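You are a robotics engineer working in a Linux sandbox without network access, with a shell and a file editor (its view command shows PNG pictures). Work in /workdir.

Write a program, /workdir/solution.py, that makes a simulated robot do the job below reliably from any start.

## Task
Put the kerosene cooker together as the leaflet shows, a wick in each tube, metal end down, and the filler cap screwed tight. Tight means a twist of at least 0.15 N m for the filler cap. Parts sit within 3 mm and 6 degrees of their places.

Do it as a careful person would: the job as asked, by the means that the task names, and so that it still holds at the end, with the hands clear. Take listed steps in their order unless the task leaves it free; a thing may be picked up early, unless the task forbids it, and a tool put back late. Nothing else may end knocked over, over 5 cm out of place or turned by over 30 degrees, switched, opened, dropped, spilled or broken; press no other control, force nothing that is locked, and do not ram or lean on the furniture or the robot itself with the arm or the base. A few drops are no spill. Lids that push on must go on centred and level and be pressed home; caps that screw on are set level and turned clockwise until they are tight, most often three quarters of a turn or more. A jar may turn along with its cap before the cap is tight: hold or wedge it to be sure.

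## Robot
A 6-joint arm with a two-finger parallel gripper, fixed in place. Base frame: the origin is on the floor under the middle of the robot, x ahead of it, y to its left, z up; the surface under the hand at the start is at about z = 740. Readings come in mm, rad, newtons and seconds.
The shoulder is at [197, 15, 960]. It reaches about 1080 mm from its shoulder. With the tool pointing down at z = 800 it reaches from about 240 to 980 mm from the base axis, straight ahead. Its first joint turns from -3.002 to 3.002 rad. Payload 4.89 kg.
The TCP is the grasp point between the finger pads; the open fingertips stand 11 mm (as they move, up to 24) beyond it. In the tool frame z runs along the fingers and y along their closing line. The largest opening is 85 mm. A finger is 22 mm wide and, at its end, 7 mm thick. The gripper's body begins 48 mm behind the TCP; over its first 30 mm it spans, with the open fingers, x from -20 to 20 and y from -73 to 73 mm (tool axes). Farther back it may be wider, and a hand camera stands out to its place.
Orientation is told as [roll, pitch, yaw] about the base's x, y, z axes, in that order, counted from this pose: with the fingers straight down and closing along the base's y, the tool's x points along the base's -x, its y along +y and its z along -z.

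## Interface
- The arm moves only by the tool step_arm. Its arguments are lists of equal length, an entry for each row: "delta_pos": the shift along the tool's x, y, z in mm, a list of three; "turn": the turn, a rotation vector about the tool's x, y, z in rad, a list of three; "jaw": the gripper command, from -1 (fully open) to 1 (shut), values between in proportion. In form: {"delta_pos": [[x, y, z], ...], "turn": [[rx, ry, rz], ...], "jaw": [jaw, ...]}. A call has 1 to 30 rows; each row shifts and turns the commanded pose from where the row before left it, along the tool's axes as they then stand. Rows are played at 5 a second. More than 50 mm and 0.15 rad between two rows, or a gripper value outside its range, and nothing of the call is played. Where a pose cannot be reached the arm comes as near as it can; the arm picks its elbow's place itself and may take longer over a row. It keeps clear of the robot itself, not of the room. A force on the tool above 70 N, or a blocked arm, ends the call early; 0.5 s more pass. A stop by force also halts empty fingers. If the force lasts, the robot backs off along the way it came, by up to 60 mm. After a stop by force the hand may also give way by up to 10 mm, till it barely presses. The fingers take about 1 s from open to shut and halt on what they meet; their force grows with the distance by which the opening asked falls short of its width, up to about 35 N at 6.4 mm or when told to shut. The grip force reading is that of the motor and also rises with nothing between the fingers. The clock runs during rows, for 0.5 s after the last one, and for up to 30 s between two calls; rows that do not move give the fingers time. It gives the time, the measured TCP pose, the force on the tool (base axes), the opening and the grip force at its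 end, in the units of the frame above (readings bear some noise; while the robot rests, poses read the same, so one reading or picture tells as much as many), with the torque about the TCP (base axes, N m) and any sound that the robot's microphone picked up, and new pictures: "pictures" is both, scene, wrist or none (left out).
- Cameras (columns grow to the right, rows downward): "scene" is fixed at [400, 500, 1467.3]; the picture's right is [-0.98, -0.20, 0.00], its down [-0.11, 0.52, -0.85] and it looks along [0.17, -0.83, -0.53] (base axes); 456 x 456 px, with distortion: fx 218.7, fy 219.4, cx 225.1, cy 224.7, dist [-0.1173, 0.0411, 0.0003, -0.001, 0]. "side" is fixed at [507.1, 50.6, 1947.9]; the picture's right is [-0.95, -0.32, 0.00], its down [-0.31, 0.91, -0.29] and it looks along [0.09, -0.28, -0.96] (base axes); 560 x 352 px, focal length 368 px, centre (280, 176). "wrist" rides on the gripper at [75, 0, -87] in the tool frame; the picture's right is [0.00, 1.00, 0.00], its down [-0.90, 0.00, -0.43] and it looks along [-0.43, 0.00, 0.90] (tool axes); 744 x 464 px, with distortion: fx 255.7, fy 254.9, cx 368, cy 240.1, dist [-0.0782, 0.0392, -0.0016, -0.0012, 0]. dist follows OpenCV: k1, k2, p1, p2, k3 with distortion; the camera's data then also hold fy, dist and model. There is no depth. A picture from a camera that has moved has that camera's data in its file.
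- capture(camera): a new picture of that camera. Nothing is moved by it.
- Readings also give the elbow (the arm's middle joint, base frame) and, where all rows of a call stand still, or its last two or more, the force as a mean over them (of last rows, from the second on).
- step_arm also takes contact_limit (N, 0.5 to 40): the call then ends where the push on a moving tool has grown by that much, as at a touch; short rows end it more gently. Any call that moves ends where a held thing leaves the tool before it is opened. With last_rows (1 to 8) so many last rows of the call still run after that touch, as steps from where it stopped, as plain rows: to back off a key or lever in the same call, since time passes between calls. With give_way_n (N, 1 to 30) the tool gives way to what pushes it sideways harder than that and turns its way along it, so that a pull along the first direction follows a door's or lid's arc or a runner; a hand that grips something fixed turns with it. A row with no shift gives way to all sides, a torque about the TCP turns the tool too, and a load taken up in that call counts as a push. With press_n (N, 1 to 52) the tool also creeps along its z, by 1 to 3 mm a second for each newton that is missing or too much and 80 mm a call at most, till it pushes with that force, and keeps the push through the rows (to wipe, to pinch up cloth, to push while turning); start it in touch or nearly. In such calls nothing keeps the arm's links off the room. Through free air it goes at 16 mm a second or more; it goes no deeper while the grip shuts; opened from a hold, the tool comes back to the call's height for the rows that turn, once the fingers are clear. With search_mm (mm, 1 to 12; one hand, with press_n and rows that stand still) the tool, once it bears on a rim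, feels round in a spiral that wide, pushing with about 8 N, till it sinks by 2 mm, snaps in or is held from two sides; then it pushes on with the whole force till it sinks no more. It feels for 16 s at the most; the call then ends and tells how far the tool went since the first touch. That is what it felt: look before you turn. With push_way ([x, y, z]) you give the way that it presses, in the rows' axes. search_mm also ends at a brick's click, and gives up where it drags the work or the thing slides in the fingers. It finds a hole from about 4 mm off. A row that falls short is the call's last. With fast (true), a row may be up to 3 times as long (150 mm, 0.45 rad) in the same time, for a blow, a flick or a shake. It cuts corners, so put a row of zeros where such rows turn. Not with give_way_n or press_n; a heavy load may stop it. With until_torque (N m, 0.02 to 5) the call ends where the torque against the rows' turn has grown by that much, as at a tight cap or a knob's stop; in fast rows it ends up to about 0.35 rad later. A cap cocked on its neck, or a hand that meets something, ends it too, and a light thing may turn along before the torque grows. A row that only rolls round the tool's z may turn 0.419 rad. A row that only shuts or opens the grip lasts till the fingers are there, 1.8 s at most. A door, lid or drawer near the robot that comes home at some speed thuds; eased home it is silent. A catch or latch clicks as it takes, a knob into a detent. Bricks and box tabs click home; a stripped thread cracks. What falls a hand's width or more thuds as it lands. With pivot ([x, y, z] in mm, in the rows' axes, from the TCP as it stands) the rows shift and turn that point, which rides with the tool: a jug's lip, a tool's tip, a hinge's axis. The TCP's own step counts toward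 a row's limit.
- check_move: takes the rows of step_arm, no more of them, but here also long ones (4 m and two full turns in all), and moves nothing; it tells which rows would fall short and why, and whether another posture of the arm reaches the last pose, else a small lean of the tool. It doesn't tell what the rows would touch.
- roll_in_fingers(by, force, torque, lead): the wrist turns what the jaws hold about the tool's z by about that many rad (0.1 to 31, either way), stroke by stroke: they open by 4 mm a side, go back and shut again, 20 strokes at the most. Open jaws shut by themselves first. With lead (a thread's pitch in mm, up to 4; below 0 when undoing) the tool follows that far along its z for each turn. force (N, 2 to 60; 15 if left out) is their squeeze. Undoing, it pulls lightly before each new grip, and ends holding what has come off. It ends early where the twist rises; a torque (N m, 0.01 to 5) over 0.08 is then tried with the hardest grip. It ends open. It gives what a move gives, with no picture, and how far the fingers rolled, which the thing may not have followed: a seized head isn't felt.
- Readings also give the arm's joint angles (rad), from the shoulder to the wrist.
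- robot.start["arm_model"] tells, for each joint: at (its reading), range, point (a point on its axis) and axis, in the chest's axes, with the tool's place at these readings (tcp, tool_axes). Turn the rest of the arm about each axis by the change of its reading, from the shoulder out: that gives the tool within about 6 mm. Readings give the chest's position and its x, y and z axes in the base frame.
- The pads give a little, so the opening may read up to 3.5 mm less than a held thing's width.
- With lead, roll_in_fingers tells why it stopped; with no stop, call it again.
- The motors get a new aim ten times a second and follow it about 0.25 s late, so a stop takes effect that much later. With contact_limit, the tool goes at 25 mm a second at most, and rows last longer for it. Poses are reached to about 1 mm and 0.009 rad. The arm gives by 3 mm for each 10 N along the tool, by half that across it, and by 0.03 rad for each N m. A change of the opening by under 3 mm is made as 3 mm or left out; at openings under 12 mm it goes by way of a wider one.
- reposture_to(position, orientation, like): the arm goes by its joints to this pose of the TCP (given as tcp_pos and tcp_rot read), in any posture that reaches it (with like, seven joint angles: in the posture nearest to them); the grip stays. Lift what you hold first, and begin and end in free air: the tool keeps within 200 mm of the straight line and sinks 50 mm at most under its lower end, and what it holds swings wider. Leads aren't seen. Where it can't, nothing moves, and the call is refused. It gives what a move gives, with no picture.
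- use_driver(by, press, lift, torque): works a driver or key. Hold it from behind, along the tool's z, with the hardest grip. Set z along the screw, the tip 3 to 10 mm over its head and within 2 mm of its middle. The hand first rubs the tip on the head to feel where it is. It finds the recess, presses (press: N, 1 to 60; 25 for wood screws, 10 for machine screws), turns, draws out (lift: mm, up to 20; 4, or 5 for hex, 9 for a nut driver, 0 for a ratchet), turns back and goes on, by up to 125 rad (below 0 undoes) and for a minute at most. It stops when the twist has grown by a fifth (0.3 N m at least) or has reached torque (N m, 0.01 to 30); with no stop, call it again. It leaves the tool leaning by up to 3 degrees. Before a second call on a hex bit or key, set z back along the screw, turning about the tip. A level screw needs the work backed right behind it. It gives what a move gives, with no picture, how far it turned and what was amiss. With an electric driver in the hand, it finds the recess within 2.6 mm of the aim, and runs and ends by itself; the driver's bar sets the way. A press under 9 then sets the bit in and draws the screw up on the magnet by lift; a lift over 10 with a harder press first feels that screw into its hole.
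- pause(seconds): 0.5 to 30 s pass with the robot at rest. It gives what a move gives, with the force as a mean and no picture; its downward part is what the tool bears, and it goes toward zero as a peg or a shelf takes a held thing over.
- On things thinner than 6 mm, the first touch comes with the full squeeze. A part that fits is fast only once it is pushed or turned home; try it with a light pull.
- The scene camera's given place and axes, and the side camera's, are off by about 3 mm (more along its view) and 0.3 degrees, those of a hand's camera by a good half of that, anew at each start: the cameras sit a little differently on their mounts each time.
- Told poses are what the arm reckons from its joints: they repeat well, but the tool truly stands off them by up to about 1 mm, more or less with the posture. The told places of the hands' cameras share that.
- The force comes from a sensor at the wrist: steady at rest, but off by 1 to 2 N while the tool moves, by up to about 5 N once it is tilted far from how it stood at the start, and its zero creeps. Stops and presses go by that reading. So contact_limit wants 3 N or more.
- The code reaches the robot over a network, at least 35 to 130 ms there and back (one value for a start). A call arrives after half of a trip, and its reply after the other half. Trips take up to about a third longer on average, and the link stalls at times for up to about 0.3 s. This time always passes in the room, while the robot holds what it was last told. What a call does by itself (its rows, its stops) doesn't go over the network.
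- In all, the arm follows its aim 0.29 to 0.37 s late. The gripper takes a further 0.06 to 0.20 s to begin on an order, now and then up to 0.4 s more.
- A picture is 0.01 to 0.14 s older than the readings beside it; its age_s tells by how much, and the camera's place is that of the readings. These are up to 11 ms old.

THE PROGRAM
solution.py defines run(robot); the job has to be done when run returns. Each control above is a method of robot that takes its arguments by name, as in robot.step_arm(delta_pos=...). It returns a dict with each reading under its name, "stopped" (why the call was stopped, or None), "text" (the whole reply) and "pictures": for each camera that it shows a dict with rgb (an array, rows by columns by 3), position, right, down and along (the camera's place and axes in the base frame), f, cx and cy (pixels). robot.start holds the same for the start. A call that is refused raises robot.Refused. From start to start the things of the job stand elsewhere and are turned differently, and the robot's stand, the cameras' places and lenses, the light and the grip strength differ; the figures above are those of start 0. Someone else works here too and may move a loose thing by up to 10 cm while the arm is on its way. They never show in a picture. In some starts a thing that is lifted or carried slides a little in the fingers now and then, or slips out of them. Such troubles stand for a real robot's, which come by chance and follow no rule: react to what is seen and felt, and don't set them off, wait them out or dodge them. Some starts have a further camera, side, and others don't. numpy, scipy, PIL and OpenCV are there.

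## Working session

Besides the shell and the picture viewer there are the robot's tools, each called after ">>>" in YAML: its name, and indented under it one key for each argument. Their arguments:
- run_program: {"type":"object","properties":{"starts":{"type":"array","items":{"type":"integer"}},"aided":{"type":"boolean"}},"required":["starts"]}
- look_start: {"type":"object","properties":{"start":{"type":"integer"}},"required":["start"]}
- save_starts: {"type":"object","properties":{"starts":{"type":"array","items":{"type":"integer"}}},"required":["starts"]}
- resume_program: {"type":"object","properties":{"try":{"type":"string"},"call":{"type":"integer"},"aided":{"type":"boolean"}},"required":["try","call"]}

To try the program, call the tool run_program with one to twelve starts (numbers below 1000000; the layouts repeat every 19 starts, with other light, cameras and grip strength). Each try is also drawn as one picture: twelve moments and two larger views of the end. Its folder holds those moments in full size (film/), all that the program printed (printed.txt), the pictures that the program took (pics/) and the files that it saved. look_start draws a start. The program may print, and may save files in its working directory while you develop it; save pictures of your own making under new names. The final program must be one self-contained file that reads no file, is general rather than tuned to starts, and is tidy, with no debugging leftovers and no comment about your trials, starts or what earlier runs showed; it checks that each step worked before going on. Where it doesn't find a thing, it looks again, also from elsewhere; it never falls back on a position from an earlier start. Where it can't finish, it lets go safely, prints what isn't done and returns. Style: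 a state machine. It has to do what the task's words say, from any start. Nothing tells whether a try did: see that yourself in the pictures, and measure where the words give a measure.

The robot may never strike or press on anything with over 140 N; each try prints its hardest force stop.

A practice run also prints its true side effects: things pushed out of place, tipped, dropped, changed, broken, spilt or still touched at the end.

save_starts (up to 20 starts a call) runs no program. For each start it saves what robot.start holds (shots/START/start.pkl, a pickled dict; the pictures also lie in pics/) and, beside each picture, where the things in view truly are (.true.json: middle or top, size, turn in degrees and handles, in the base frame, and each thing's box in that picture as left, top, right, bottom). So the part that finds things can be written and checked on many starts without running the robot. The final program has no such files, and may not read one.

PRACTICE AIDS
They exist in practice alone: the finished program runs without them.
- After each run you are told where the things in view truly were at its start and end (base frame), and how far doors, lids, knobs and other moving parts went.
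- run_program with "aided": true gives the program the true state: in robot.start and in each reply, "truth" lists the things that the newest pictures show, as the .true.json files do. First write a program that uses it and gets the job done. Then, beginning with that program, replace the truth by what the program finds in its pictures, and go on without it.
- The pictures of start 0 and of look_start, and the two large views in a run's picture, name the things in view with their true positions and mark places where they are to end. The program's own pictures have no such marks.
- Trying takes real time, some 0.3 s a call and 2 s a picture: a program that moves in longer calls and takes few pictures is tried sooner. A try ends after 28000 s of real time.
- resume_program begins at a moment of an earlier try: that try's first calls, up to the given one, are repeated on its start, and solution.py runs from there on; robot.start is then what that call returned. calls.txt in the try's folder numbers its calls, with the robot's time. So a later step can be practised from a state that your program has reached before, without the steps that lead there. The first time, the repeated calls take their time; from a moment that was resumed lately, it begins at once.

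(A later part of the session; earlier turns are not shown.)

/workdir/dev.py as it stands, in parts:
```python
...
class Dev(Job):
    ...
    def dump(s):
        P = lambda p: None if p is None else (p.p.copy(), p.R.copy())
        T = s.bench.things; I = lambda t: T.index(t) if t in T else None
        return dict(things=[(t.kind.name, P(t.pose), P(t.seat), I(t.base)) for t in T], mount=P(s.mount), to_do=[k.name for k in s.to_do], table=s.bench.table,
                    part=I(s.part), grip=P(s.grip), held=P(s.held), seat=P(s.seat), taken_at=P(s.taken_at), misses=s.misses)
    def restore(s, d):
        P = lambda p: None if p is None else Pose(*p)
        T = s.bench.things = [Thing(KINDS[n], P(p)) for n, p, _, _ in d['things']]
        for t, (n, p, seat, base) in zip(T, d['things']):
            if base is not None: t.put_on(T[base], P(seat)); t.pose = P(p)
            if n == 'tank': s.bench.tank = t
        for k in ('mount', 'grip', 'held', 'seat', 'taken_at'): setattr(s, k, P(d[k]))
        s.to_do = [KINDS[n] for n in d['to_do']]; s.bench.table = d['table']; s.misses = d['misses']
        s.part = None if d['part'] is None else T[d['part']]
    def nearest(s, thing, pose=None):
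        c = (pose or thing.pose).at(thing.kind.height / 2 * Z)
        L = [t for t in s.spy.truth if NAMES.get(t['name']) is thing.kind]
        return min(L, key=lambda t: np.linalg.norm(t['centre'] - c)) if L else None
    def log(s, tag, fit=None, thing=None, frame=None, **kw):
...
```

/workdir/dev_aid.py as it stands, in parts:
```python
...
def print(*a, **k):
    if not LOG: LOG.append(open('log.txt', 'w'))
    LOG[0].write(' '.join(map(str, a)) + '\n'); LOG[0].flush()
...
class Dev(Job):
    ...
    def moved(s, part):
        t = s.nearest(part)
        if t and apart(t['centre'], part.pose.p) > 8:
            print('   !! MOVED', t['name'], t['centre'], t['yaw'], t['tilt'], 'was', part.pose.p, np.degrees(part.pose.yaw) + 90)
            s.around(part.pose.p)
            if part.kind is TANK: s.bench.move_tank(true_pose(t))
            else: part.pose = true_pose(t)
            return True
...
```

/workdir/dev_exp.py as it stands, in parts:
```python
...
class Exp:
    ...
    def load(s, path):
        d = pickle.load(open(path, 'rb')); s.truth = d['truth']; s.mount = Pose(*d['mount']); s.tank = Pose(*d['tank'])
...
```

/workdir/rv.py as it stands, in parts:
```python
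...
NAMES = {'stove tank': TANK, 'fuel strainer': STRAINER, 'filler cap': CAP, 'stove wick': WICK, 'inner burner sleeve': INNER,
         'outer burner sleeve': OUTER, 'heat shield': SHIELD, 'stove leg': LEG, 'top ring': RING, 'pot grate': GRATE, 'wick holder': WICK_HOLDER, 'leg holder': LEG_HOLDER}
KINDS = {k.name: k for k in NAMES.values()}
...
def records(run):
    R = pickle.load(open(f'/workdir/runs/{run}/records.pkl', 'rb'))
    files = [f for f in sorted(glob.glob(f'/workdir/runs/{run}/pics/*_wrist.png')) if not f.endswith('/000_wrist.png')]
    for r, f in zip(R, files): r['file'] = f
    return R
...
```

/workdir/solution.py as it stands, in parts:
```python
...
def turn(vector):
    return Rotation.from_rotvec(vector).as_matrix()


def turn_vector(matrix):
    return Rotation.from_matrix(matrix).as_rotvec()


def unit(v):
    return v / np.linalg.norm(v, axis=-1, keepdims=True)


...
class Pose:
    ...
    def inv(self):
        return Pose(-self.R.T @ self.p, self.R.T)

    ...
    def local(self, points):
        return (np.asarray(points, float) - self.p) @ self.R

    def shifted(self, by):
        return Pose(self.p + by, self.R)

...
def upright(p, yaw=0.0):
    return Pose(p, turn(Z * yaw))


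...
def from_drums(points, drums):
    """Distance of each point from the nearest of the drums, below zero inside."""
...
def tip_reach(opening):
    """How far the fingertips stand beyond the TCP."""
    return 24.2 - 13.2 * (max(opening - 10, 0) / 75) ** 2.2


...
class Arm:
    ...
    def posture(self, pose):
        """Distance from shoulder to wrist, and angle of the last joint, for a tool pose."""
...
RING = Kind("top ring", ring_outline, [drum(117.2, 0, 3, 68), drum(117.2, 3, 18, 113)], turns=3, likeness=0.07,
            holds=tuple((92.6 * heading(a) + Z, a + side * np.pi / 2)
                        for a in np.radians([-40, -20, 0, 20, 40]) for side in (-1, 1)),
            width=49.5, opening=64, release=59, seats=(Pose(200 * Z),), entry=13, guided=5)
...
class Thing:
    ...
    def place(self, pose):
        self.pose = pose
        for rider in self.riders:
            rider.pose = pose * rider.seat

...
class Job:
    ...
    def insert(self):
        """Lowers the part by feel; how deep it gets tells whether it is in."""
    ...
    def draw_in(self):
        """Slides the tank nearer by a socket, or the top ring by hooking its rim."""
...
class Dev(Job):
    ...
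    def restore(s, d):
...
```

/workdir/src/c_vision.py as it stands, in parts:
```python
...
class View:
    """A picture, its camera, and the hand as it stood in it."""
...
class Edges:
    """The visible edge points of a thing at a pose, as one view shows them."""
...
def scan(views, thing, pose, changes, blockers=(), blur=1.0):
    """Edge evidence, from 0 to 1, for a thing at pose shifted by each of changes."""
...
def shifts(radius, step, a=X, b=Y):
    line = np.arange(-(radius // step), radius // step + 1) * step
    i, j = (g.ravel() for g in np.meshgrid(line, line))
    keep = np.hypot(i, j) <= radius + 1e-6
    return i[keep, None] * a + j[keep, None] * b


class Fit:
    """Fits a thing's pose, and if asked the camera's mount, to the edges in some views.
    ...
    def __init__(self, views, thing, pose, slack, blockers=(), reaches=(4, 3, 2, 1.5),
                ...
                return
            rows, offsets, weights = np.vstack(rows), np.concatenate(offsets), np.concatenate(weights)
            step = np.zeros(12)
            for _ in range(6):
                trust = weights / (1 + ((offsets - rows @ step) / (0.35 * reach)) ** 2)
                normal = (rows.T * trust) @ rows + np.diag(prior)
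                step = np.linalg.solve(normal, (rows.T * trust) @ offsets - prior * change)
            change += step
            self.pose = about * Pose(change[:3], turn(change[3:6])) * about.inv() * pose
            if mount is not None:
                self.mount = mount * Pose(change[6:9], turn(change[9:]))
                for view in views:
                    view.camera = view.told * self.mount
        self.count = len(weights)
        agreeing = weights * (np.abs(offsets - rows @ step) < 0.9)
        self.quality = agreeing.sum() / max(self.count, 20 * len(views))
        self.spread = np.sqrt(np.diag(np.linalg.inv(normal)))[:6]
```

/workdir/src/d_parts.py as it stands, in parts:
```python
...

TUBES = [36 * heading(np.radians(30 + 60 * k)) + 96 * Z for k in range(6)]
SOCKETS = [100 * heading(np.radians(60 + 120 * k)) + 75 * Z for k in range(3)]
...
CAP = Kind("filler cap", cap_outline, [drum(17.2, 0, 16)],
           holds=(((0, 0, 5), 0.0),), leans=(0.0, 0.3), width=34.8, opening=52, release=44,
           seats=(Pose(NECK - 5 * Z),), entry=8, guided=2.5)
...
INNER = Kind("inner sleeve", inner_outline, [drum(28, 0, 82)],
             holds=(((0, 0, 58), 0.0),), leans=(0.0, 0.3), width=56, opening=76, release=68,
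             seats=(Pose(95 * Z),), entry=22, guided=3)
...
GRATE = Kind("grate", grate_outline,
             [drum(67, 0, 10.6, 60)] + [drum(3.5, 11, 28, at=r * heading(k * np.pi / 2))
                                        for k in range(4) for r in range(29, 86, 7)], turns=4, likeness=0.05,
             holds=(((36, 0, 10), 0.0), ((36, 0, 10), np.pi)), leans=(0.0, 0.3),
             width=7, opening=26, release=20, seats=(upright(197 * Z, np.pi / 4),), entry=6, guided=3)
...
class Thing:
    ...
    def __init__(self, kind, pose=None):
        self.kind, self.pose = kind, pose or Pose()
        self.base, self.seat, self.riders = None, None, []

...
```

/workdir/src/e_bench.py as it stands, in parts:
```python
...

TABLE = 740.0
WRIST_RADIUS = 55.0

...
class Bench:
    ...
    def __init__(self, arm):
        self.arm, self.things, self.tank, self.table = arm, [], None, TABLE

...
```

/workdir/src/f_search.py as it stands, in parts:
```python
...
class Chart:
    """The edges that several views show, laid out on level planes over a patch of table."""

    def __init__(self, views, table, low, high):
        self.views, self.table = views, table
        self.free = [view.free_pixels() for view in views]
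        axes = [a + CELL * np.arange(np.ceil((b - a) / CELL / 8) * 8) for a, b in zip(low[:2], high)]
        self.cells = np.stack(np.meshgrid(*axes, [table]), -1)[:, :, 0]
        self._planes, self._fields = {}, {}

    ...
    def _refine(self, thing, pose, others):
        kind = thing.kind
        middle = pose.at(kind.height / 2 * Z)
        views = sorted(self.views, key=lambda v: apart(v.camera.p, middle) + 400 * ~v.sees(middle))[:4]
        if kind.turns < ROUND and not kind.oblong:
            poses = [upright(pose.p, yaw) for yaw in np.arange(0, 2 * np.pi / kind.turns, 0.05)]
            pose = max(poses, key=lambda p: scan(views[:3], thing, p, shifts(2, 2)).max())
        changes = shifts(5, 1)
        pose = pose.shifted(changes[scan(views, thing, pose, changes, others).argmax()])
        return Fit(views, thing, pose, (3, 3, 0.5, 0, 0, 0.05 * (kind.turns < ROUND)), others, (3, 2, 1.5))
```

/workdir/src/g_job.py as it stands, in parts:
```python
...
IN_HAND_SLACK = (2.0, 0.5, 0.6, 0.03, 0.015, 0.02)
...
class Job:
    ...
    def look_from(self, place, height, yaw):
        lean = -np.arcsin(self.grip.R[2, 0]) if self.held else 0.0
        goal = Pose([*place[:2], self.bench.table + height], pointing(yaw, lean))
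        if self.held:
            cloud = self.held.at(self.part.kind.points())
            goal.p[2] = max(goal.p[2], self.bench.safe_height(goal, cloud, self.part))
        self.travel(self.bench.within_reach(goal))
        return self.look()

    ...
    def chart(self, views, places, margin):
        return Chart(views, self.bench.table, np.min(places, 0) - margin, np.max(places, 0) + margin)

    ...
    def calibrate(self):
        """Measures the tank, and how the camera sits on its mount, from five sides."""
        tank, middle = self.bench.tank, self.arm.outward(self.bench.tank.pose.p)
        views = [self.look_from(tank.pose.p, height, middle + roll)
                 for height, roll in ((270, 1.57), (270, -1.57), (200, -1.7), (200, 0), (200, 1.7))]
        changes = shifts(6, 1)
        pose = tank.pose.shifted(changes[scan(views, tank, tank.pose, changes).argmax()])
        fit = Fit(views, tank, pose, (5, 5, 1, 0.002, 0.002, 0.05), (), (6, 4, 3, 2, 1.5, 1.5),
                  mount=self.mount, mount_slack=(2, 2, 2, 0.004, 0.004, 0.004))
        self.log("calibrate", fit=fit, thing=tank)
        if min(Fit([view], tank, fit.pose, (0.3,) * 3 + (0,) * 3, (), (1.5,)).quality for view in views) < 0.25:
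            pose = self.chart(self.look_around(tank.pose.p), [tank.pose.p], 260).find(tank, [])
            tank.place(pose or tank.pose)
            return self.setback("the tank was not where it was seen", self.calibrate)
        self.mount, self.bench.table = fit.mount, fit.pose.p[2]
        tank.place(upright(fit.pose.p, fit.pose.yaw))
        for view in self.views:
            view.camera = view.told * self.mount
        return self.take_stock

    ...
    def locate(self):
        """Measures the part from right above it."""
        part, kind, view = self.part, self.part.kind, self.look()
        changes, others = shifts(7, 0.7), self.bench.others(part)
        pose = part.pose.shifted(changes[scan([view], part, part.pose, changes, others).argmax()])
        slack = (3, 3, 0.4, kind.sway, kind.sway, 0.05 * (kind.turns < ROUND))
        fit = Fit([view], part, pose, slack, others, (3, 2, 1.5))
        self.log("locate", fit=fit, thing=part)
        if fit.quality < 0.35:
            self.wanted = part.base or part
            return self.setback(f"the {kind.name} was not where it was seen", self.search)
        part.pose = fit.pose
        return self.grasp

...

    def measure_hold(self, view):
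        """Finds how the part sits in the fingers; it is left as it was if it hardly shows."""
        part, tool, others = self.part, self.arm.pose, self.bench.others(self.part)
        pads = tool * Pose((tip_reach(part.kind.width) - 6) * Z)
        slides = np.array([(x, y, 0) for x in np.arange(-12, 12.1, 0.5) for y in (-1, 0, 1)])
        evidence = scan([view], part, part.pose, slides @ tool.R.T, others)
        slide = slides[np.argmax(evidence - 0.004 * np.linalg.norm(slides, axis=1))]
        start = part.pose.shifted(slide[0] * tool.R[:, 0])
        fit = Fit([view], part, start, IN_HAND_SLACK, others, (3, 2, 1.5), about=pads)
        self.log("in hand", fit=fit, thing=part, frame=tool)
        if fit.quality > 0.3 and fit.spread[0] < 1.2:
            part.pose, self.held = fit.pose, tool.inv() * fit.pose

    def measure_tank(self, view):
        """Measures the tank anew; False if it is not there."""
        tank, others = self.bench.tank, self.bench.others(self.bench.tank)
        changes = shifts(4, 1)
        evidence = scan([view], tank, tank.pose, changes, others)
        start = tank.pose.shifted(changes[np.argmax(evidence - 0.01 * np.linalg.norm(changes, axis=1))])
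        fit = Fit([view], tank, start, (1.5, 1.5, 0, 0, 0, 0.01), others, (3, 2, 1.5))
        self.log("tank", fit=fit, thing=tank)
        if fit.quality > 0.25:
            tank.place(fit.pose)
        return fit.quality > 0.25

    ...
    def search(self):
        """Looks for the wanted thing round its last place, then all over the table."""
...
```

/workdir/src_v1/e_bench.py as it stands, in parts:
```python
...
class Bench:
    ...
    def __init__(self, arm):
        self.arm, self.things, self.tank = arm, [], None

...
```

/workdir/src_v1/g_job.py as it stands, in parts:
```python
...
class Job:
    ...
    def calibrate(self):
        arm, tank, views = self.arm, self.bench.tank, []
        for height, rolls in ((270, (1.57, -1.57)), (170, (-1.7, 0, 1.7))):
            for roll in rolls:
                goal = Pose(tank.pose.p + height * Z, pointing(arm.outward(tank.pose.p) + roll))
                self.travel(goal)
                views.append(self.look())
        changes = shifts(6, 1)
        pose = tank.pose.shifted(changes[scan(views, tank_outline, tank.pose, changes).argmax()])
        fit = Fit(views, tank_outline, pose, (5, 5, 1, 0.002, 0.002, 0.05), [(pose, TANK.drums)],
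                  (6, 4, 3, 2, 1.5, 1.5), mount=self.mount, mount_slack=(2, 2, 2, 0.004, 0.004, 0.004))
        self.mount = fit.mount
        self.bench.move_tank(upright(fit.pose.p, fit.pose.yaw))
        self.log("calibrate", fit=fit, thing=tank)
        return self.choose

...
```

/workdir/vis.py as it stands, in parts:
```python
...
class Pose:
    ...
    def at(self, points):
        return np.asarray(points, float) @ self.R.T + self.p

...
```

View /workdir/runs/013_start13/film/10_1140s.png

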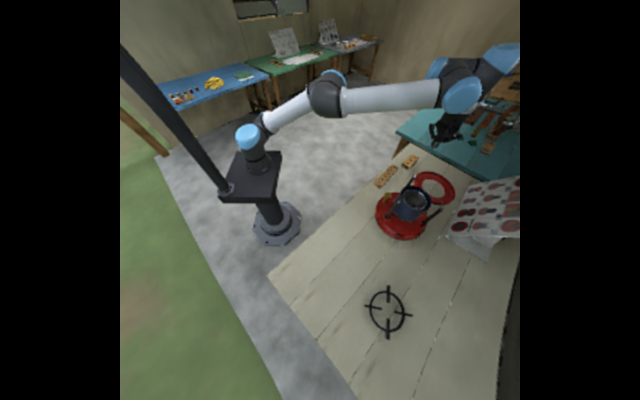

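```bash
cd /workdir; cat > /tmp/fa.py <<'EOF'
import sys; sys.path.insert(0,'/workdir')
from solution import *
class Stub:
    start = pickle.load(open('/workdir/shots/0/start.pkl', 'rb'))
for run,n,row in (('013_start13',475,21),('013_start13',483,22),('013_start10',443,22),('013_start10',451,23),('013_start16',428,None)):
    R=pickle.load(open(f'/workdir/runs/{run}/records.pkl','rb'))
    r=[r for r in R if r['n']==n][0]; r2=[r for r in R if r['n']>n][0]
    j=Dev(Stub()); j.restore(r2['state']); b=j.bench; arm=j.arm
    arm.aim=arm.pose=Pose(*r['tool'])
    j.wanted=[t for t in b.things if t.kind is RING][0]
    if row is None: j.wanted.place(upright([1075.4,-49.4,740.8]))
    calls=[]
    def play(rows,**o):
        P=[arm.aim]
        for sh,sp in rows: P.append(P[-1]*Pose(sh,turn(sp)))
        calls.append(P); arm.aim=arm.pose=P[-1]; return True
    arm.play=play; j.log=lambda *a,**k:None
    j.draw_in()
    P=calls[1]; print(run,'ring',j.wanted.pose.p,'rows',len(P)-1,'goal',P[-1].p,'lean',np.arccos(-P[-1].R[2,2]).round(2))
    for k in ([row-1,row] if row else [len(P)-1]):
        k=min(k,len(P)-1); pose=P[k]
        d,roll,W=arm.posture(pose); w=W[0]+(W[3]-W[0])*(32/159); span=w-arm.hub
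        a=np.arccos(np.clip((425**2+d*d-392.2**2)/(2*425*d),-1,1)); u=unit(span); up=unit(Z-u*u[2])
        el=arm.hub+425*(np.cos(a)*u+np.sin(a)*up)
        pts=np.linspace(el,w,60); wr=np.linspace(w,W[3],20)
        out=[]
        for t in b.things:
            g=from_drums(t.pose.local(pts),t.kind.drums); g2=from_drums(t.pose.local(wr),t.kind.drums)
            if min(g.min(),g2.min())<90: out.append((t.kind.name,g.min().round(),int(g.argmin()),g2.min().round()))
        print('  row',k,pose.p,'wrist',w,'elbow',el,out)
EOF
python3 /tmp/fa.py
```

```text
013_start13 ring [1033.7  -99.1  743.3] rows 22 goal [977.3 -93.4 777.6] lean 0.25
  row 20 [977.3 -93.4 777.6] wrist [ 791.7 -185.4  987.6] elbow [ 437.3  -95.6 1129.9] [('leg', np.float64(41.0), 59, np.float64(41.0)), ('heat shield', np.float64(74.0), 59, np.float64(74.0))]
  row 21 [977.3 -93.4 777.6] wrist [ 791.7 -185.4  987.6] elbow [ 437.3  -95.6 1129.9] [('leg', np.float64(41.0), 59, np.float64(41.0)), ('heat shield', np.float64(74.0), 59, np.float64(74.0))]
013_start13 ring [1033.7  -99.1  743.1] rows 22 goal [977.3 -93.3 777.4] lean 0.25
  row 21 [977.3 -93.3 777.4] wrist [ 791.7 -185.4  987.5] elbow [ 437.4  -95.6 1129.8] [('leg', np.float64(41.0), 59, np.float64(41.0)), ('heat shield', np.float64(74.0), 59, np.float64(74.0))]
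  row 22 [977.3 -93.3 777.4] wrist [ 791.7 -185.4  987.5] elbow [ 437.4  -95.6 1129.8] [('leg', np.float64(41.0), 59, np.float64(41.0)), ('heat shield', np.float64(74.0), 59, np.float64(74.0))]
013_start10 ring [1019.7 -192.1  740.9] rows 22 goal [ 967.1 -181.6  775.2] lean 0.25
  row 21 [ 967.1 -181.6  775.2] wrist [ 773.6 -255.5  985.3] elbow [ 428.5 -131.9 1124.9] [('leg', np.float64(44.0), 59, np.float64(44.0))]
  row 22 [ 967.1 -181.6  775.2] wrist [ 773.6 -255.5  985.3] elbow [ 428.5 -131.9 1124.9] [('leg', np.float64(44.0), 59, np.float64(44.0))]
013_start10 ring [1019.7 -192.1  741. ] rows 22 goal [ 967.1 -181.6  775.3] lean 0.25
  row 22 [ 967.1 -181.6  775.3] wrist [ 773.5 -255.5  985.3] elbow [ 428.4 -131.9 1125. ] [('leg', np.float64(44.0), 59, np.float64(44.0))]
  row 22 [ 967.1 -181.6  775.3] wrist [ 773.5 -255.5  985.3] elbow [ 428.4 -131.9 1125. ] [('leg', np.float64(44.0), 59, np.float64(44.0))]
013_start16 ring [1036.3  -73.4  740.8] rows 21 goal [995.4 -98.6 775.1] lean 0.25
  row 21 [995.4 -98.6 775.1] wrist [ 813.  -222.6  992.9] elbow [ 448.2 -114.8 1088.5] [('leg', np.float64(47.0), 59, np.float64(40.0)), ('heat shield', np.float64(69.0), 59, np.float64(69.0)), ('outer sleeve', np.float64(83.0), 59, np.float64(83.0))]
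```

```bash
cd /workdir; cat slides.py | head -40; python3 - <<'EOF'
import pickle
R=pickle.load(open('/workdir/runs/011_start1/records.pkl','rb'))
print(len(R), R[12].keys(), R[12]['state'].keys()); print([r.get('by') or r.get('tag') for r in R[:30]])
EOF
```

```text
from rec import *
import sys
def cases(runs):
  for run in runs:
    R=records(run)
    for i,r in enumerate(R):
        st=r['state']
        if st['held'] is None or R[i-1]['state']['held'] is not None: continue
        j=job_at(r); part=j.part; pose=j.arm.pose*j.held
        t=j.nearest(part,pose); tt=j.nearest(j.bench.tank)
        if not t or not tt: continue
        off=tt['centre']-j.bench.tank.pose.at(51.5*Z)
        if np.linalg.norm(off)>8: off=np.zeros(3)
        d=(t['centre']-off-pose.at(part.kind.height/2*Z))@j.arm.pose.R
        yield run,r,R[i-1],j,d,t,off
if __name__=='__main__':
  last=None
  for run,r,p,j,d,t,off in cases(sys.argv[1:]):
    if j.part.kind in (WICK,LEG):
        if run!=last: print('\n'+run); last=run
        roll=j.arm.posture(j.arm.pose)[1]-j.arm.posture(Pose(*p['tool']))[1]
        print(' %s%d[%.1f %.1f %.1f t%d r%.1f]'%(j.part.kind.name[0],r['n'],*d,t['tilt'],roll),end='')
68 dict_keys(['n', 'pic', 'tool', 'width', 'truth', 'state']) dict_keys(['things', 'mount', 'to_do', 'part', 'grip', 'held', 'seat'])
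[None, None, None, None, None, None, None, None, None, None, None, None, None, None, None, None, None, None, None, None, None, None, None, None, None, None, None, None, None, None]
```

```bash
cd /workdir; cat > /tmp/sl2.py <<'EOF'
import sys; sys.path.insert(0,'/workdir')
from rv import *
P=lambda p: Pose(*p)
for run in sorted(glob.glob('/workdir/runs/01[013]_*')):
    run=run.split('/')[-1]
    try: R=records(run)
    except Exception as e: continue
    last=None; off=np.zeros(3); base=None
    for r in R:
        s=r['state']
        tank=[t for t in s['things'] if t[0]=='tank']; tt=[t for t in r['truth'] if t['name']=='stove tank']
        if tank and tt:
            o=np.array(tt[0]['centre'])-(tank[0][1][0]+51.5*Z)
            if np.linalg.norm(o)<5: off=o
        if s['held'] is None or s['part'] is None: last=None; continue
        kind=KINDS[s['things'][s['part']][0]]
        tool=Pose(*r['tool'])
        if last is None: base=P(s['held'])
        nominal=tool*base
        c=nominal.at(kind.height/2*Z)
        L=[t for t in r['truth'] if NAMES.get(t['name']) is kind]
        if not L: continue
        t=min(L,key=lambda t:np.linalg.norm(t['centre']-c))
        d=(np.array(t['centre'])-off-c)@tool.R
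        if np.linalg.norm(d)>60: continue
        if (last is None and (np.linalg.norm(d)>3 or t['tilt']>2)) or (last is not None and np.linalg.norm(d-last)>3):
            print(run,r['n'],kind.name,'d(tool)',d.round(1),'tilt',t['tilt'],'first' if last is None else 'later')
        last=d
EOF
python3 /tmp/sl2.py
```

```text
010_start17 178 inner sleeve d(tool) [-9.   0.5 -2.9] tilt 16 first
010_start17 225 heat shield d(tool) [ 8.4 -0.7 -2.6] tilt 11 later
010_start17 285 top ring d(tool) [3.  0.7 4.4] tilt 2 first
010_start8 38 filler cap d(tool) [ 2.7  0.3 -1.4] tilt 0 first
010_start8 127 wick d(tool) [ 1.9 -2.3  0.1] tilt 1 first
010_start8 145 inner sleeve d(tool) [-2.2 -1.  -2. ] tilt 0 first
010_start8 233 top ring d(tool) [-0.8  1.6  4.3] tilt 2 first
011_start0 162 inner sleeve d(tool) [-2.4  1.2 -1.9] tilt 0 first
011_start0 273 top ring d(tool) [4.3 1.  4.1] tilt 2 first
011_start0 279 top ring d(tool) [4.6 2.2 7.1] tilt 2 later
011_start1 109 wick d(tool) [ 7.2 -1.9 -1. ] tilt 1 first
011_start1 254 top ring d(tool) [ 5.7 -0.1  4.3] tilt 2 first
011_start1 259 top ring d(tool) [ 6.  -0.  -0.8] tilt 4 later
011_start2 77 wick d(tool) [4.4 0.3 0.1] tilt 1 first
011_start2 91 wick d(tool) [ 2.7  2.2 -0.9] tilt 1 first
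011_start2 134 wick d(tool) [3.5 0.7 0.4] tilt 1 first
011_start2 153 inner sleeve d(tool) [-2.5  1.8 -1.7] tilt 0 first
011_start2 167 outer sleeve d(tool) [-0.9  3.7  0.4] tilt 1 first
011_start2 247 top ring d(tool) [-3.4  1.4  4.9] tilt 3 first
011_start3 151 inner sleeve d(tool) [-1.5  0.5 -2.7] tilt 0 first
011_start3 195 heat shield d(tool) [-0.1  2.2  2.5] tilt 2 first
011_start5 105 wick d(tool) [ 4.2 -1.3 -1. ] tilt 1 first
011_start5 261 top ring d(tool) [-1.  -1.1  3.1] tilt 2 first
011_start6 122 wick d(tool) [-0.7 -2.1 -0.1] tilt 3 first
011_start6 240 top ring d(tool) [-0.8 -0.3  4.7] tilt 2 first
011_start7 64 wick d(tool) [ 3.9 -0.1  0.4] tilt 1 first
013_start1 39 strainer d(tool) [ -0.5  -1.2 -10.3] tilt 1 first
013_start10 223 inner sleeve d(tool) [-0.8 -0.9 -3.2] tilt 0 first
013_start12 61 filler cap d(tool) [-0.7 -0.9 -6.3] tilt 2 first
013_start13 218 inner sleeve d(tool) [-3.6 -1.5 -0.8] tilt 0 first
013_start13 241 outer sleeve d(tool) [-2.  -2.2 -1.4] tilt 1 later
013_start13 245 outer sleeve d(tool) [-1.7 -2.8 -1.7] tilt 0 later
013_start13 247 outer sleeve d(tool) [ 1.6 -3.5 -1.3] tilt 0 later
013_start13 249 outer sleeve d(tool) [-2.4 -2.   5.8] tilt 1 later
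013_start13 415 leg d(tool) [-4.8 -1.   3.2] tilt 0 later
013_start13 418 leg d(tool) [-1.  -3.3  1.9] tilt 1 later
013_start13 421 leg d(tool) [ 0.7 -1.   0.9] tilt 1 later
013_start13 424 leg d(tool) [-2.8 -3.1  1.8] tilt 0 later
013_start13 448 leg d(tool) [-0.9 -0.9  0.3] tilt 0 later
013_start16 60 filler cap d(tool) [-4.5 -0.  -0.8] tilt 0 first
013_start16 233 inner sleeve d(tool) [-0.7  0.8 -2.9] tilt 0 first
013_start16 327 heat shield d(tool) [0.6 1.1 8. ] tilt 1 first
013_start3 206 inner sleeve d(tool) [ 0.   0.2 -3.8] tilt 0 first
013_start3 245 outer sleeve d(tool) [-0.7  2.2  2.2] tilt 1 first
013_start3 273 outer sleeve d(tool) [-0.8  3.  11. ] tilt 5 later
013_start3 282 outer sleeve d(tool) [-1.6  1.6  8.8] tilt 2 later
013_start5 222 inner sleeve d(tool) [-0.2 -0.7 -3.1] tilt 0 first
013_start5 386 top ring d(tool) [-2.5  1.7  0.8] tilt 0 first
013_start7 208 inner sleeve d(tool) [-1.4 -0.1 -3.4] tilt 1 first
013_start7 414 top ring d(tool) [-0.1  1.9  0.9] tilt 1 later
013_start7 450 top ring d(tool) [1.4 1.4 0.6] tilt 1 later
013_start7 627 top ring d(tool) [-2.4 -0.3  4.1] tilt 3 later
013_start7 667 top ring d(tool) [-1.1 -0.9  3.7] tilt 1 later
```

```bash
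cd /workdir; cp -r src src_v2; python3 - <<'EOF'
import re
def sub(f,a,b,n=1):
    s=open(f).read(); assert s.count(a)>=1,(f,a); 
    if n==1: assert s.count(a)==1,(f,a,s.count(a))
    open(f,'w').write(s.replace(a,b))
sub('src/c_vision.py',"""            self.pose = about * Pose(change[:3], turn(change[3:6])) * about.inv() * pose
""","""            moved = about * Pose(change[:3], turn(change[3:6])) * about.inv() * pose
            self.pose = Pose(moved.p, turn(turn_vector(moved.R)))
""")
sub('src/e_bench.py',"self.arm, self.things, self.tank, self.table = arm, [], None, TABLE","self.arm, self.things, self.tank = arm, [], None")
sub('src/e_bench.py',"self.table","TABLE",0)
sub('src/e_bench.py',"TABLE = 740.0\n","")
sub('src/d_parts.py',"TUBES = [36","TABLE = 740.0\nTUBES = [36")
sub('src/f_search.py',"""    def __init__(self, views, table, low, high):
        self.views, self.table = views, table
""","""    def __init__(self, views, low, high):
        self.views = views
""")
sub('src/f_search.py',"[table]","[TABLE]")
sub('src/f_search.py',"(3, 3, 0.5, 0, 0,","(3, 3, 0, 0, 0,")
sub('src/g_job.py',"Chart(views, self.bench.table, ","Chart(views, ")
sub('src/g_job.py',"self.mount, self.bench.table = fit.mount, fit.pose.p[2]","self.mount = fit.mount")
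sub('src/g_job.py',"self.bench.table","TABLE",0)
sub('src/g_job.py',"(5, 5, 1, 0.002, 0.002, 0.05)","(5, 5, 0, 0.002, 0.002, 0.05)")
sub('src/g_job.py',"mount_slack=(2, 2, 2,","mount_slack=(3, 3, 3,")
sub('src/g_job.py',"slack = (3, 3, 0.4, kind.sway","slack = (3, 3, 0, kind.sway")
sub('dev.py'," table=s.bench.table,"," table=TABLE,")
sub('dev.py',"s.bench.table = d['table']; ","")
EOF
cat > off.py <<'EOF'
# offline replay of Job's vision methods on run-013+ records (needs ./build.sh dev.py)
import sys, glob; sys.path.insert(0, '/workdir')
from solution import *
import solution
solution.note = lambda *a: None
class Stub:
    start = pickle.load(open('/workdir/shots/0/start.pkl', 'rb'))
def records(run):
    R = pickle.load(open(f'/workdir/runs/{run}/records.pkl', 'rb'))
    files = [f for f in sorted(glob.glob(f'/workdir/runs/{run}/pics/*_wrist.png')) if not f.endswith('/000_wrist.png')]
    for r, f in zip(R, files): r['file'] = f; r['run'] = run
    return R
def runs(*pre): return [p.split('/')[-1] for k in pre for p in sorted(glob.glob(f'/workdir/runs/{k}*'))]
def at(r):
    """A job in the record's state (table error taken out) and the record's view."""
    j = Dev(Stub()); j.restore(r['state']); j.spy.truth = r['truth']; dz = TABLE - r['state']['table']
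    j.log = lambda *a, **k: j.logged.append((a, k)); j.logged = []
    j.arm.pose = j.arm.aim = Pose(*r['tool']); j.arm.width = r['width']
    j.mount = j.mount.shifted(-dz * np.array([0, -0.43, 0.9]))
    for t in j.bench.things:
        if not t.base:
            U, _, V = np.linalg.svd(t.pose.R); t.place(Pose([*t.pose.p[:2], TABLE if t.pose.tilt < .3 and t.pose.p[2] < 750 else t.pose.p[2] + dz], U @ V))
    if j.held:
        j.held = j.held.shifted(j.arm.pose.R.T @ Z * dz); j.part.pose = j.arm.pose * j.held
    pic = dict(r['pic'], rgb=cv2.imread(r['file'])[..., ::-1].copy())
    return j, View(pic, j.mount, j.arm.pose, r['width'])
def err(j, thing, pose=None):
    pose = pose or thing.pose; t = j.nearest(thing, pose)
    return None if t is None else np.array(t['centre']) - pose.at(TRUE_H.get(thing.kind, thing.kind.height) / 2 * Z)
TRUE_H = {INNER: 84, CAP: 17, GRATE: 29}
def draw(view, items, scale=2, box=None, gain=1.3):
    im = (255 * (view.rgb[..., ::-1] / 255) ** (1 / gain)).astype(np.uint8); im = cv2.resize(im, None, fx=scale, fy=scale, interpolation=cv2.INTER_CUBIC)
    for thing, pose, blockers in items:
        e = Edges(view, thing, pose, blockers)
        if len(e.uv):
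            off, w = e.search(1.5)
            for uv, o, k in zip(e.uv, off, w):
                cv2.circle(im, tuple(((uv + .5) * scale).astype(int)), 1, (0, 255, 0) if k > .5 and abs(o) < .9 else (255, 0, 255), -1)
    if box: im = im[max(int(box[1] * scale), 0):int(box[3] * scale), max(int(box[0] * scale), 0):int(box[2] * scale)]
    return im
def sheet(ims, cols, out='/tmp/a.png'):
    h = max(i.shape[0] for i in ims); w = max(i.shape[1] for i in ims)
    ims = [cv2.copyMakeBorder(i, 0, h - i.shape[0], 0, w - i.shape[1], 0) for i in ims]
    while len(ims) % cols: ims.append(np.zeros_like(ims[0]))
    cv2.imwrite(out, np.vstack([np.hstack(ims[i:i + cols]) for i in range(0, len(ims), cols)]))
def first_aims(*pre):
    for run in runs(*pre):
        R = records(run)
        for p, r in zip(R, R[1:]):
            if r['by'] == 'aim' and (p['state']['held'] is None or p['by'] == 'look_from'): yield r
EOF
python3 - <<'EOF'
s=open('/workdir/src/g_job.py').read()
a=s.index("    def measure_hold"); b=s.index("    def measure_tank")
s=s[:a]+'''    def measure_hold(self, view):
        """Finds how the part sits in the fingers; it is left as it was if it hardly shows."""
        part, tool, others = self.part, self.arm.pose, self.bench.others(self.part)
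        pads = tool * Pose((tip_reach(part.kind.width) - 6) * Z)
        slides = shifts(12, 0.6, X, Z)
        doubt = 0.004 * np.abs(slides).sum(1) + 0.01 * np.abs(slides[:, ::2]).min(1)
        merit = scan([view], part, part.pose, slides @ tool.R.T, others) - doubt
        choices = {np.argmax(np.where(np.abs(slides @ mask) < 1, merit, -1)) for mask in (X, Z, 0 * Y)}
        fits = {k: Fit([view], part, part.pose.shifted(tool.R @ slides[k]), IN_HAND_SLACK, others,
                       (3, 2, 1.5), about=pads) for k in choices}
        fit = fits[max(fits, key=lambda k: fits[k].quality + merit[k])]
        self.log("in hand", fit=fit, thing=part, frame=tool)
        if fit.quality > 0.3 and fit.spread[0] < 1.2:
            part.pose, self.held = fit.pose, tool.inv() * fit.pose

'''+s[b:]
open('/workdir/src/g_job.py','w').write(s)
EOF
./build.sh dev.py; cat > t_hold.py <<'EOF'
from off import *
from multiprocessing import Pool
def one(r):
    j, v = at(r); p0 = j.part.pose; R = j.arm.pose.R
    j.measure_hold(v); fit = j.logged[-1][1]['fit']; j.measure_tank(v)
    o = err(j, j.bench.tank); o = o if o is not None and np.linalg.norm(o) < 5 else np.zeros(3)
    e = err(j, j.part)
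    if e is None: return None
    return j.part.kind.name, r['run'], r['n'], fit.quality, fit.count, (j.part.pose.p - p0.p) @ R, (e - o) @ R, np.degrees(j.part.pose.tilt), j.nearest(j.part)['tilt'], j.logged[-1][1]['fit'].quality
if __name__ == '__main__':
    out = [o for o in Pool(8).map(one, list(first_aims(*sys.argv[1:]))) if o]
    for k in KINDS:
        L = [o for o in out if o[0] == k]
        if not L: continue
        E = np.array([o[6] for o in L]); q = np.array([o[3] for o in L])
        print(k, len(L), 'q min/med %.2f %.2f' % (q.min(), np.median(q)), 'err med', np.median(E, 0), 'sd', E.std(0), 'tankq %.2f' % min(o[9] for o in L))
        for o in L:
            if np.linalg.norm(o[6]) > 2.6 or np.linalg.norm(o[5]) > 4: print('    ', o[1], o[2], 'q %.2f n %d' % o[3:5], 'moved', o[5], 'err', o[6], 'tilt %.1f' % o[7], o[8])
EOF
nproc; time python3 t_hold.py 013
```

```text
2
strainer 8 q min/med 0.53 0.57 err med [ 0.2 -0.2 -0.5] sd [0.7 0.3 0.6] tankq 0.65
     013_start1 39 q 0.71 n 39 moved [-0.2 -0.2 -9.6] err [-0.5 -0.9 -0.7] tilt 0.2 1
filler cap 5 q min/med 0.45 0.49 err med [-0.6  0.4 -0.5] sd [2.8 0.2 2.3] tankq 0.52
     013_start12 61 q 0.45 n 33 moved [-7.3 -1.3  0.2] err [ 6.4  0.5 -6. ] tilt 0.3 2
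wick 36 q min/med 0.52 0.74 err med [ 0.1  0.  -0.7] sd [1.6 0.5 1.5] tankq 0.68
     013_start10 204 q 0.53 n 35 moved [-1.2 -1.6  4.7] err [ 1.8  0.3 -5.2] tilt 1.4 1
     013_start16 100 q 0.52 n 32 moved [-8.7 -1.4 -0. ] err [ 8.8 -1.2 -0.4] tilt 1.4 1
     013_start16 132 q 0.85 n 32 moved [ 0.6 -0.6  2.8] err [ 1.6 -0.2 -3.8] tilt 1.1 1
     013_start16 202 q 0.62 n 34 moved [-0.9 -1.   2.4] err [ 1.   0.1 -3.1] tilt 0.7 0
     013_start3 186 q 0.62 n 41 moved [-1.1  2.1  4.1] err [ 1.4 -0.5 -4.4] tilt 1.9 2
     013_start5 198 q 0.62 n 34 moved [-2.3  1.8  4.7] err [ 1.9  0.7 -4.9] tilt 1.3 1
inner sleeve 8 q min/med 0.73 0.81 err med [-0.8 -0.1 -1.9] sd [1.3 0.5 0.8] tankq 0.70
     013_start13 218 q 0.74 n 46 moved [-0.9 -0.6  0.8] err [-2.9 -0.6 -0.5] tilt 1.6 0
     013_start16 267 q 0.85 n 35 moved [-1.1 -0.2  0.9] err [ 0.9  0.4 -3.2] tilt 0.3 2
     013_start7 208 q 0.73 n 30 moved [ 1.4 -1.1 -1.8] err [-3.   0.2 -0.6] tilt 1.0 1
outer sleeve 10 q min/med 0.53 0.65 err med [-0.2 -0.2 -0.8] sd [0.9 1.3 1. ] tankq 0.69
     013_start13 266 q 0.55 n 147 moved [ 1.8  0.2 10. ] err [-1.  -1.9 -2.7] tilt 1.6 2
     013_start3 245 q 0.80 n 136 moved [-2.5 -0.2  4.5] err [ 2.1  1.8 -2.4] tilt 0.3 1
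     013_start3 273 q 0.53 n 143 moved [-1.1  4.1 11. ] err [ 1.4  1.4 -0.2] tilt 3.8 5
heat shield 5 q min/med 0.85 0.87 err med [-0.3 -0.3 -0. ] sd [0.4 0.4 0.2] tankq 0.50
     013_start16 327 q 0.91 n 192 moved [0.7 2.1 7.9] err [-0.5 -0.   0.1] tilt 0.9 1
leg 16 q min/med 0.43 0.61 err med [-0.3 -0.6  0.1] sd [1.  0.7 0.9] tankq 0.56
     013_start7 387 q 0.63 n 64 moved [ 0.4 -0.  -3.1] err [ 0.8 -1.3  2.5] tilt 0.2 0
top ring 13 q min/med 0.54 0.55 err med [ 1.  -0.8  1.5] sd [0.7 1.2 1.3] tankq 0.38
     013_start5 386 q 0.54 n 111 moved [-2.1  0.3  1.6] err [ 0.4  2.3 -1.2] tilt 0.3 0
     013_start7 409 q 0.54 n 112 moved [-1.9 -0.1  2.1] err [ 2.1  1.7 -1.5] tilt 0.2 0
     013_start7 488 q 0.55 n 112 moved [-0.  -0.3 -0.1] err [ 1.2 -1.3  1.9] tilt 0.5 1
grate 1 q min/med 0.50 0.50 err med [-1.   0.3 -0.4] sd [0. 0. 0.] tankq 0.46
real	0m8.341s
user	0m15.094s
sys	0m0.863s
```

```bash
cd /workdir; cat > /tmp/v.py <<'EOF'
from off import *
ims=[];ims2=[]
for run,n in (('013_start12',61),('013_start16',100),('013_start10',204),('013_start5',198)):
    r=[r for r in records(run) if r['n']==n][0]; j,v=at(r); o=j.bench.others(j.part)
    box=(325,150,415,300)
    ims.append(draw(v,[],4,box)); j.measure_hold(v); ims2.append(draw(v,[(j.part,j.part.pose,o)],4,box))
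sheet(ims+ims2,4)
EOF
PYTHONPATH=. python3 /tmp/v.py
```

```text
Traceback (most recent call last):
  File "/tmp/v.py", line 1, in <module>
    from off import *
  File "/workdir/off.py", line 3, in <module>
    from solution import *
  File "/workdir/solution.py", line 8, in <module>
    import cv2
ModuleNotFoundError: No module named 'cv2'
```

View /tmp/a.png

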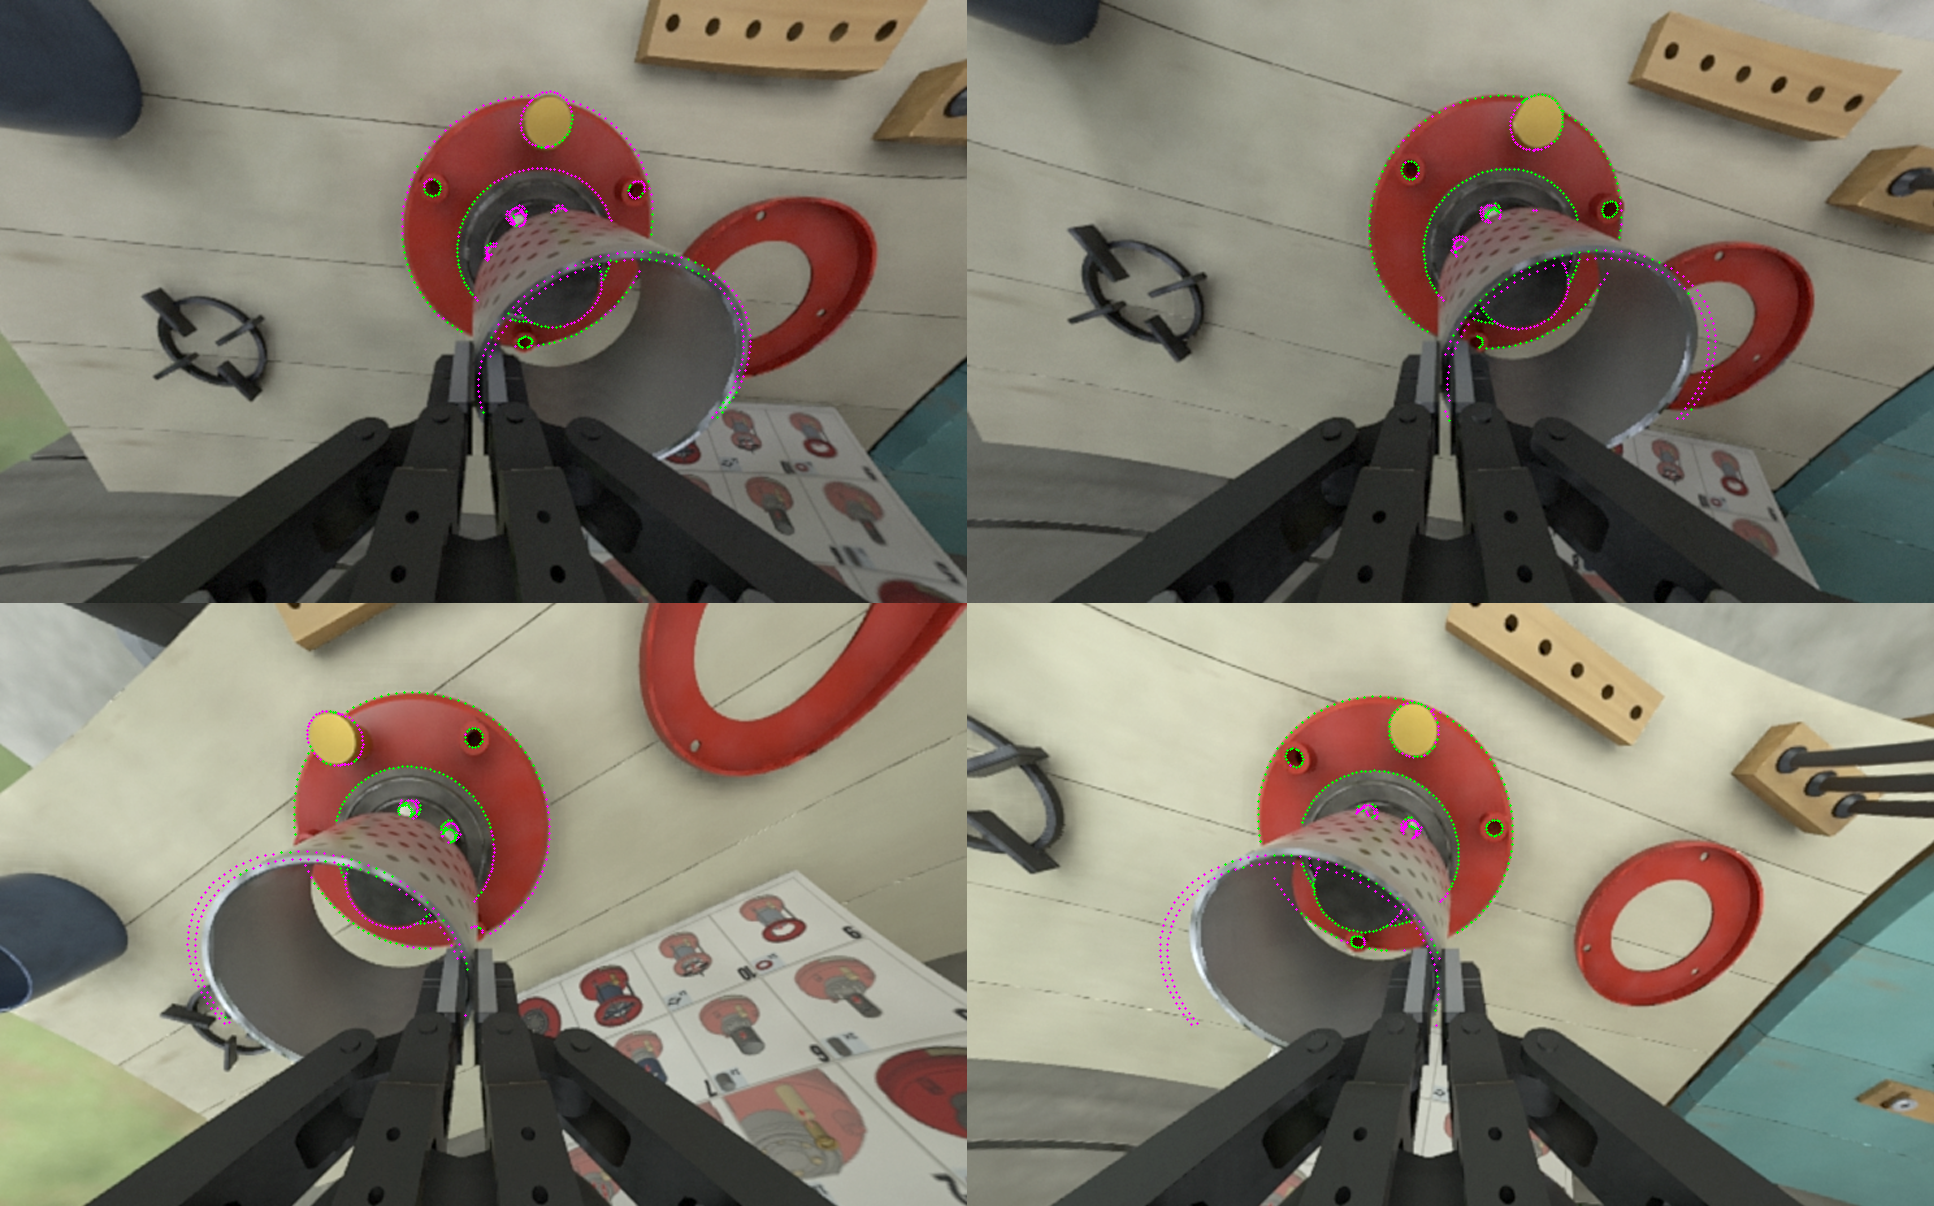

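```bash
cd /workdir; cp /tmp/v.py v_tmp.py; python3 v_tmp.py && echo ok
```

```text
ok
```

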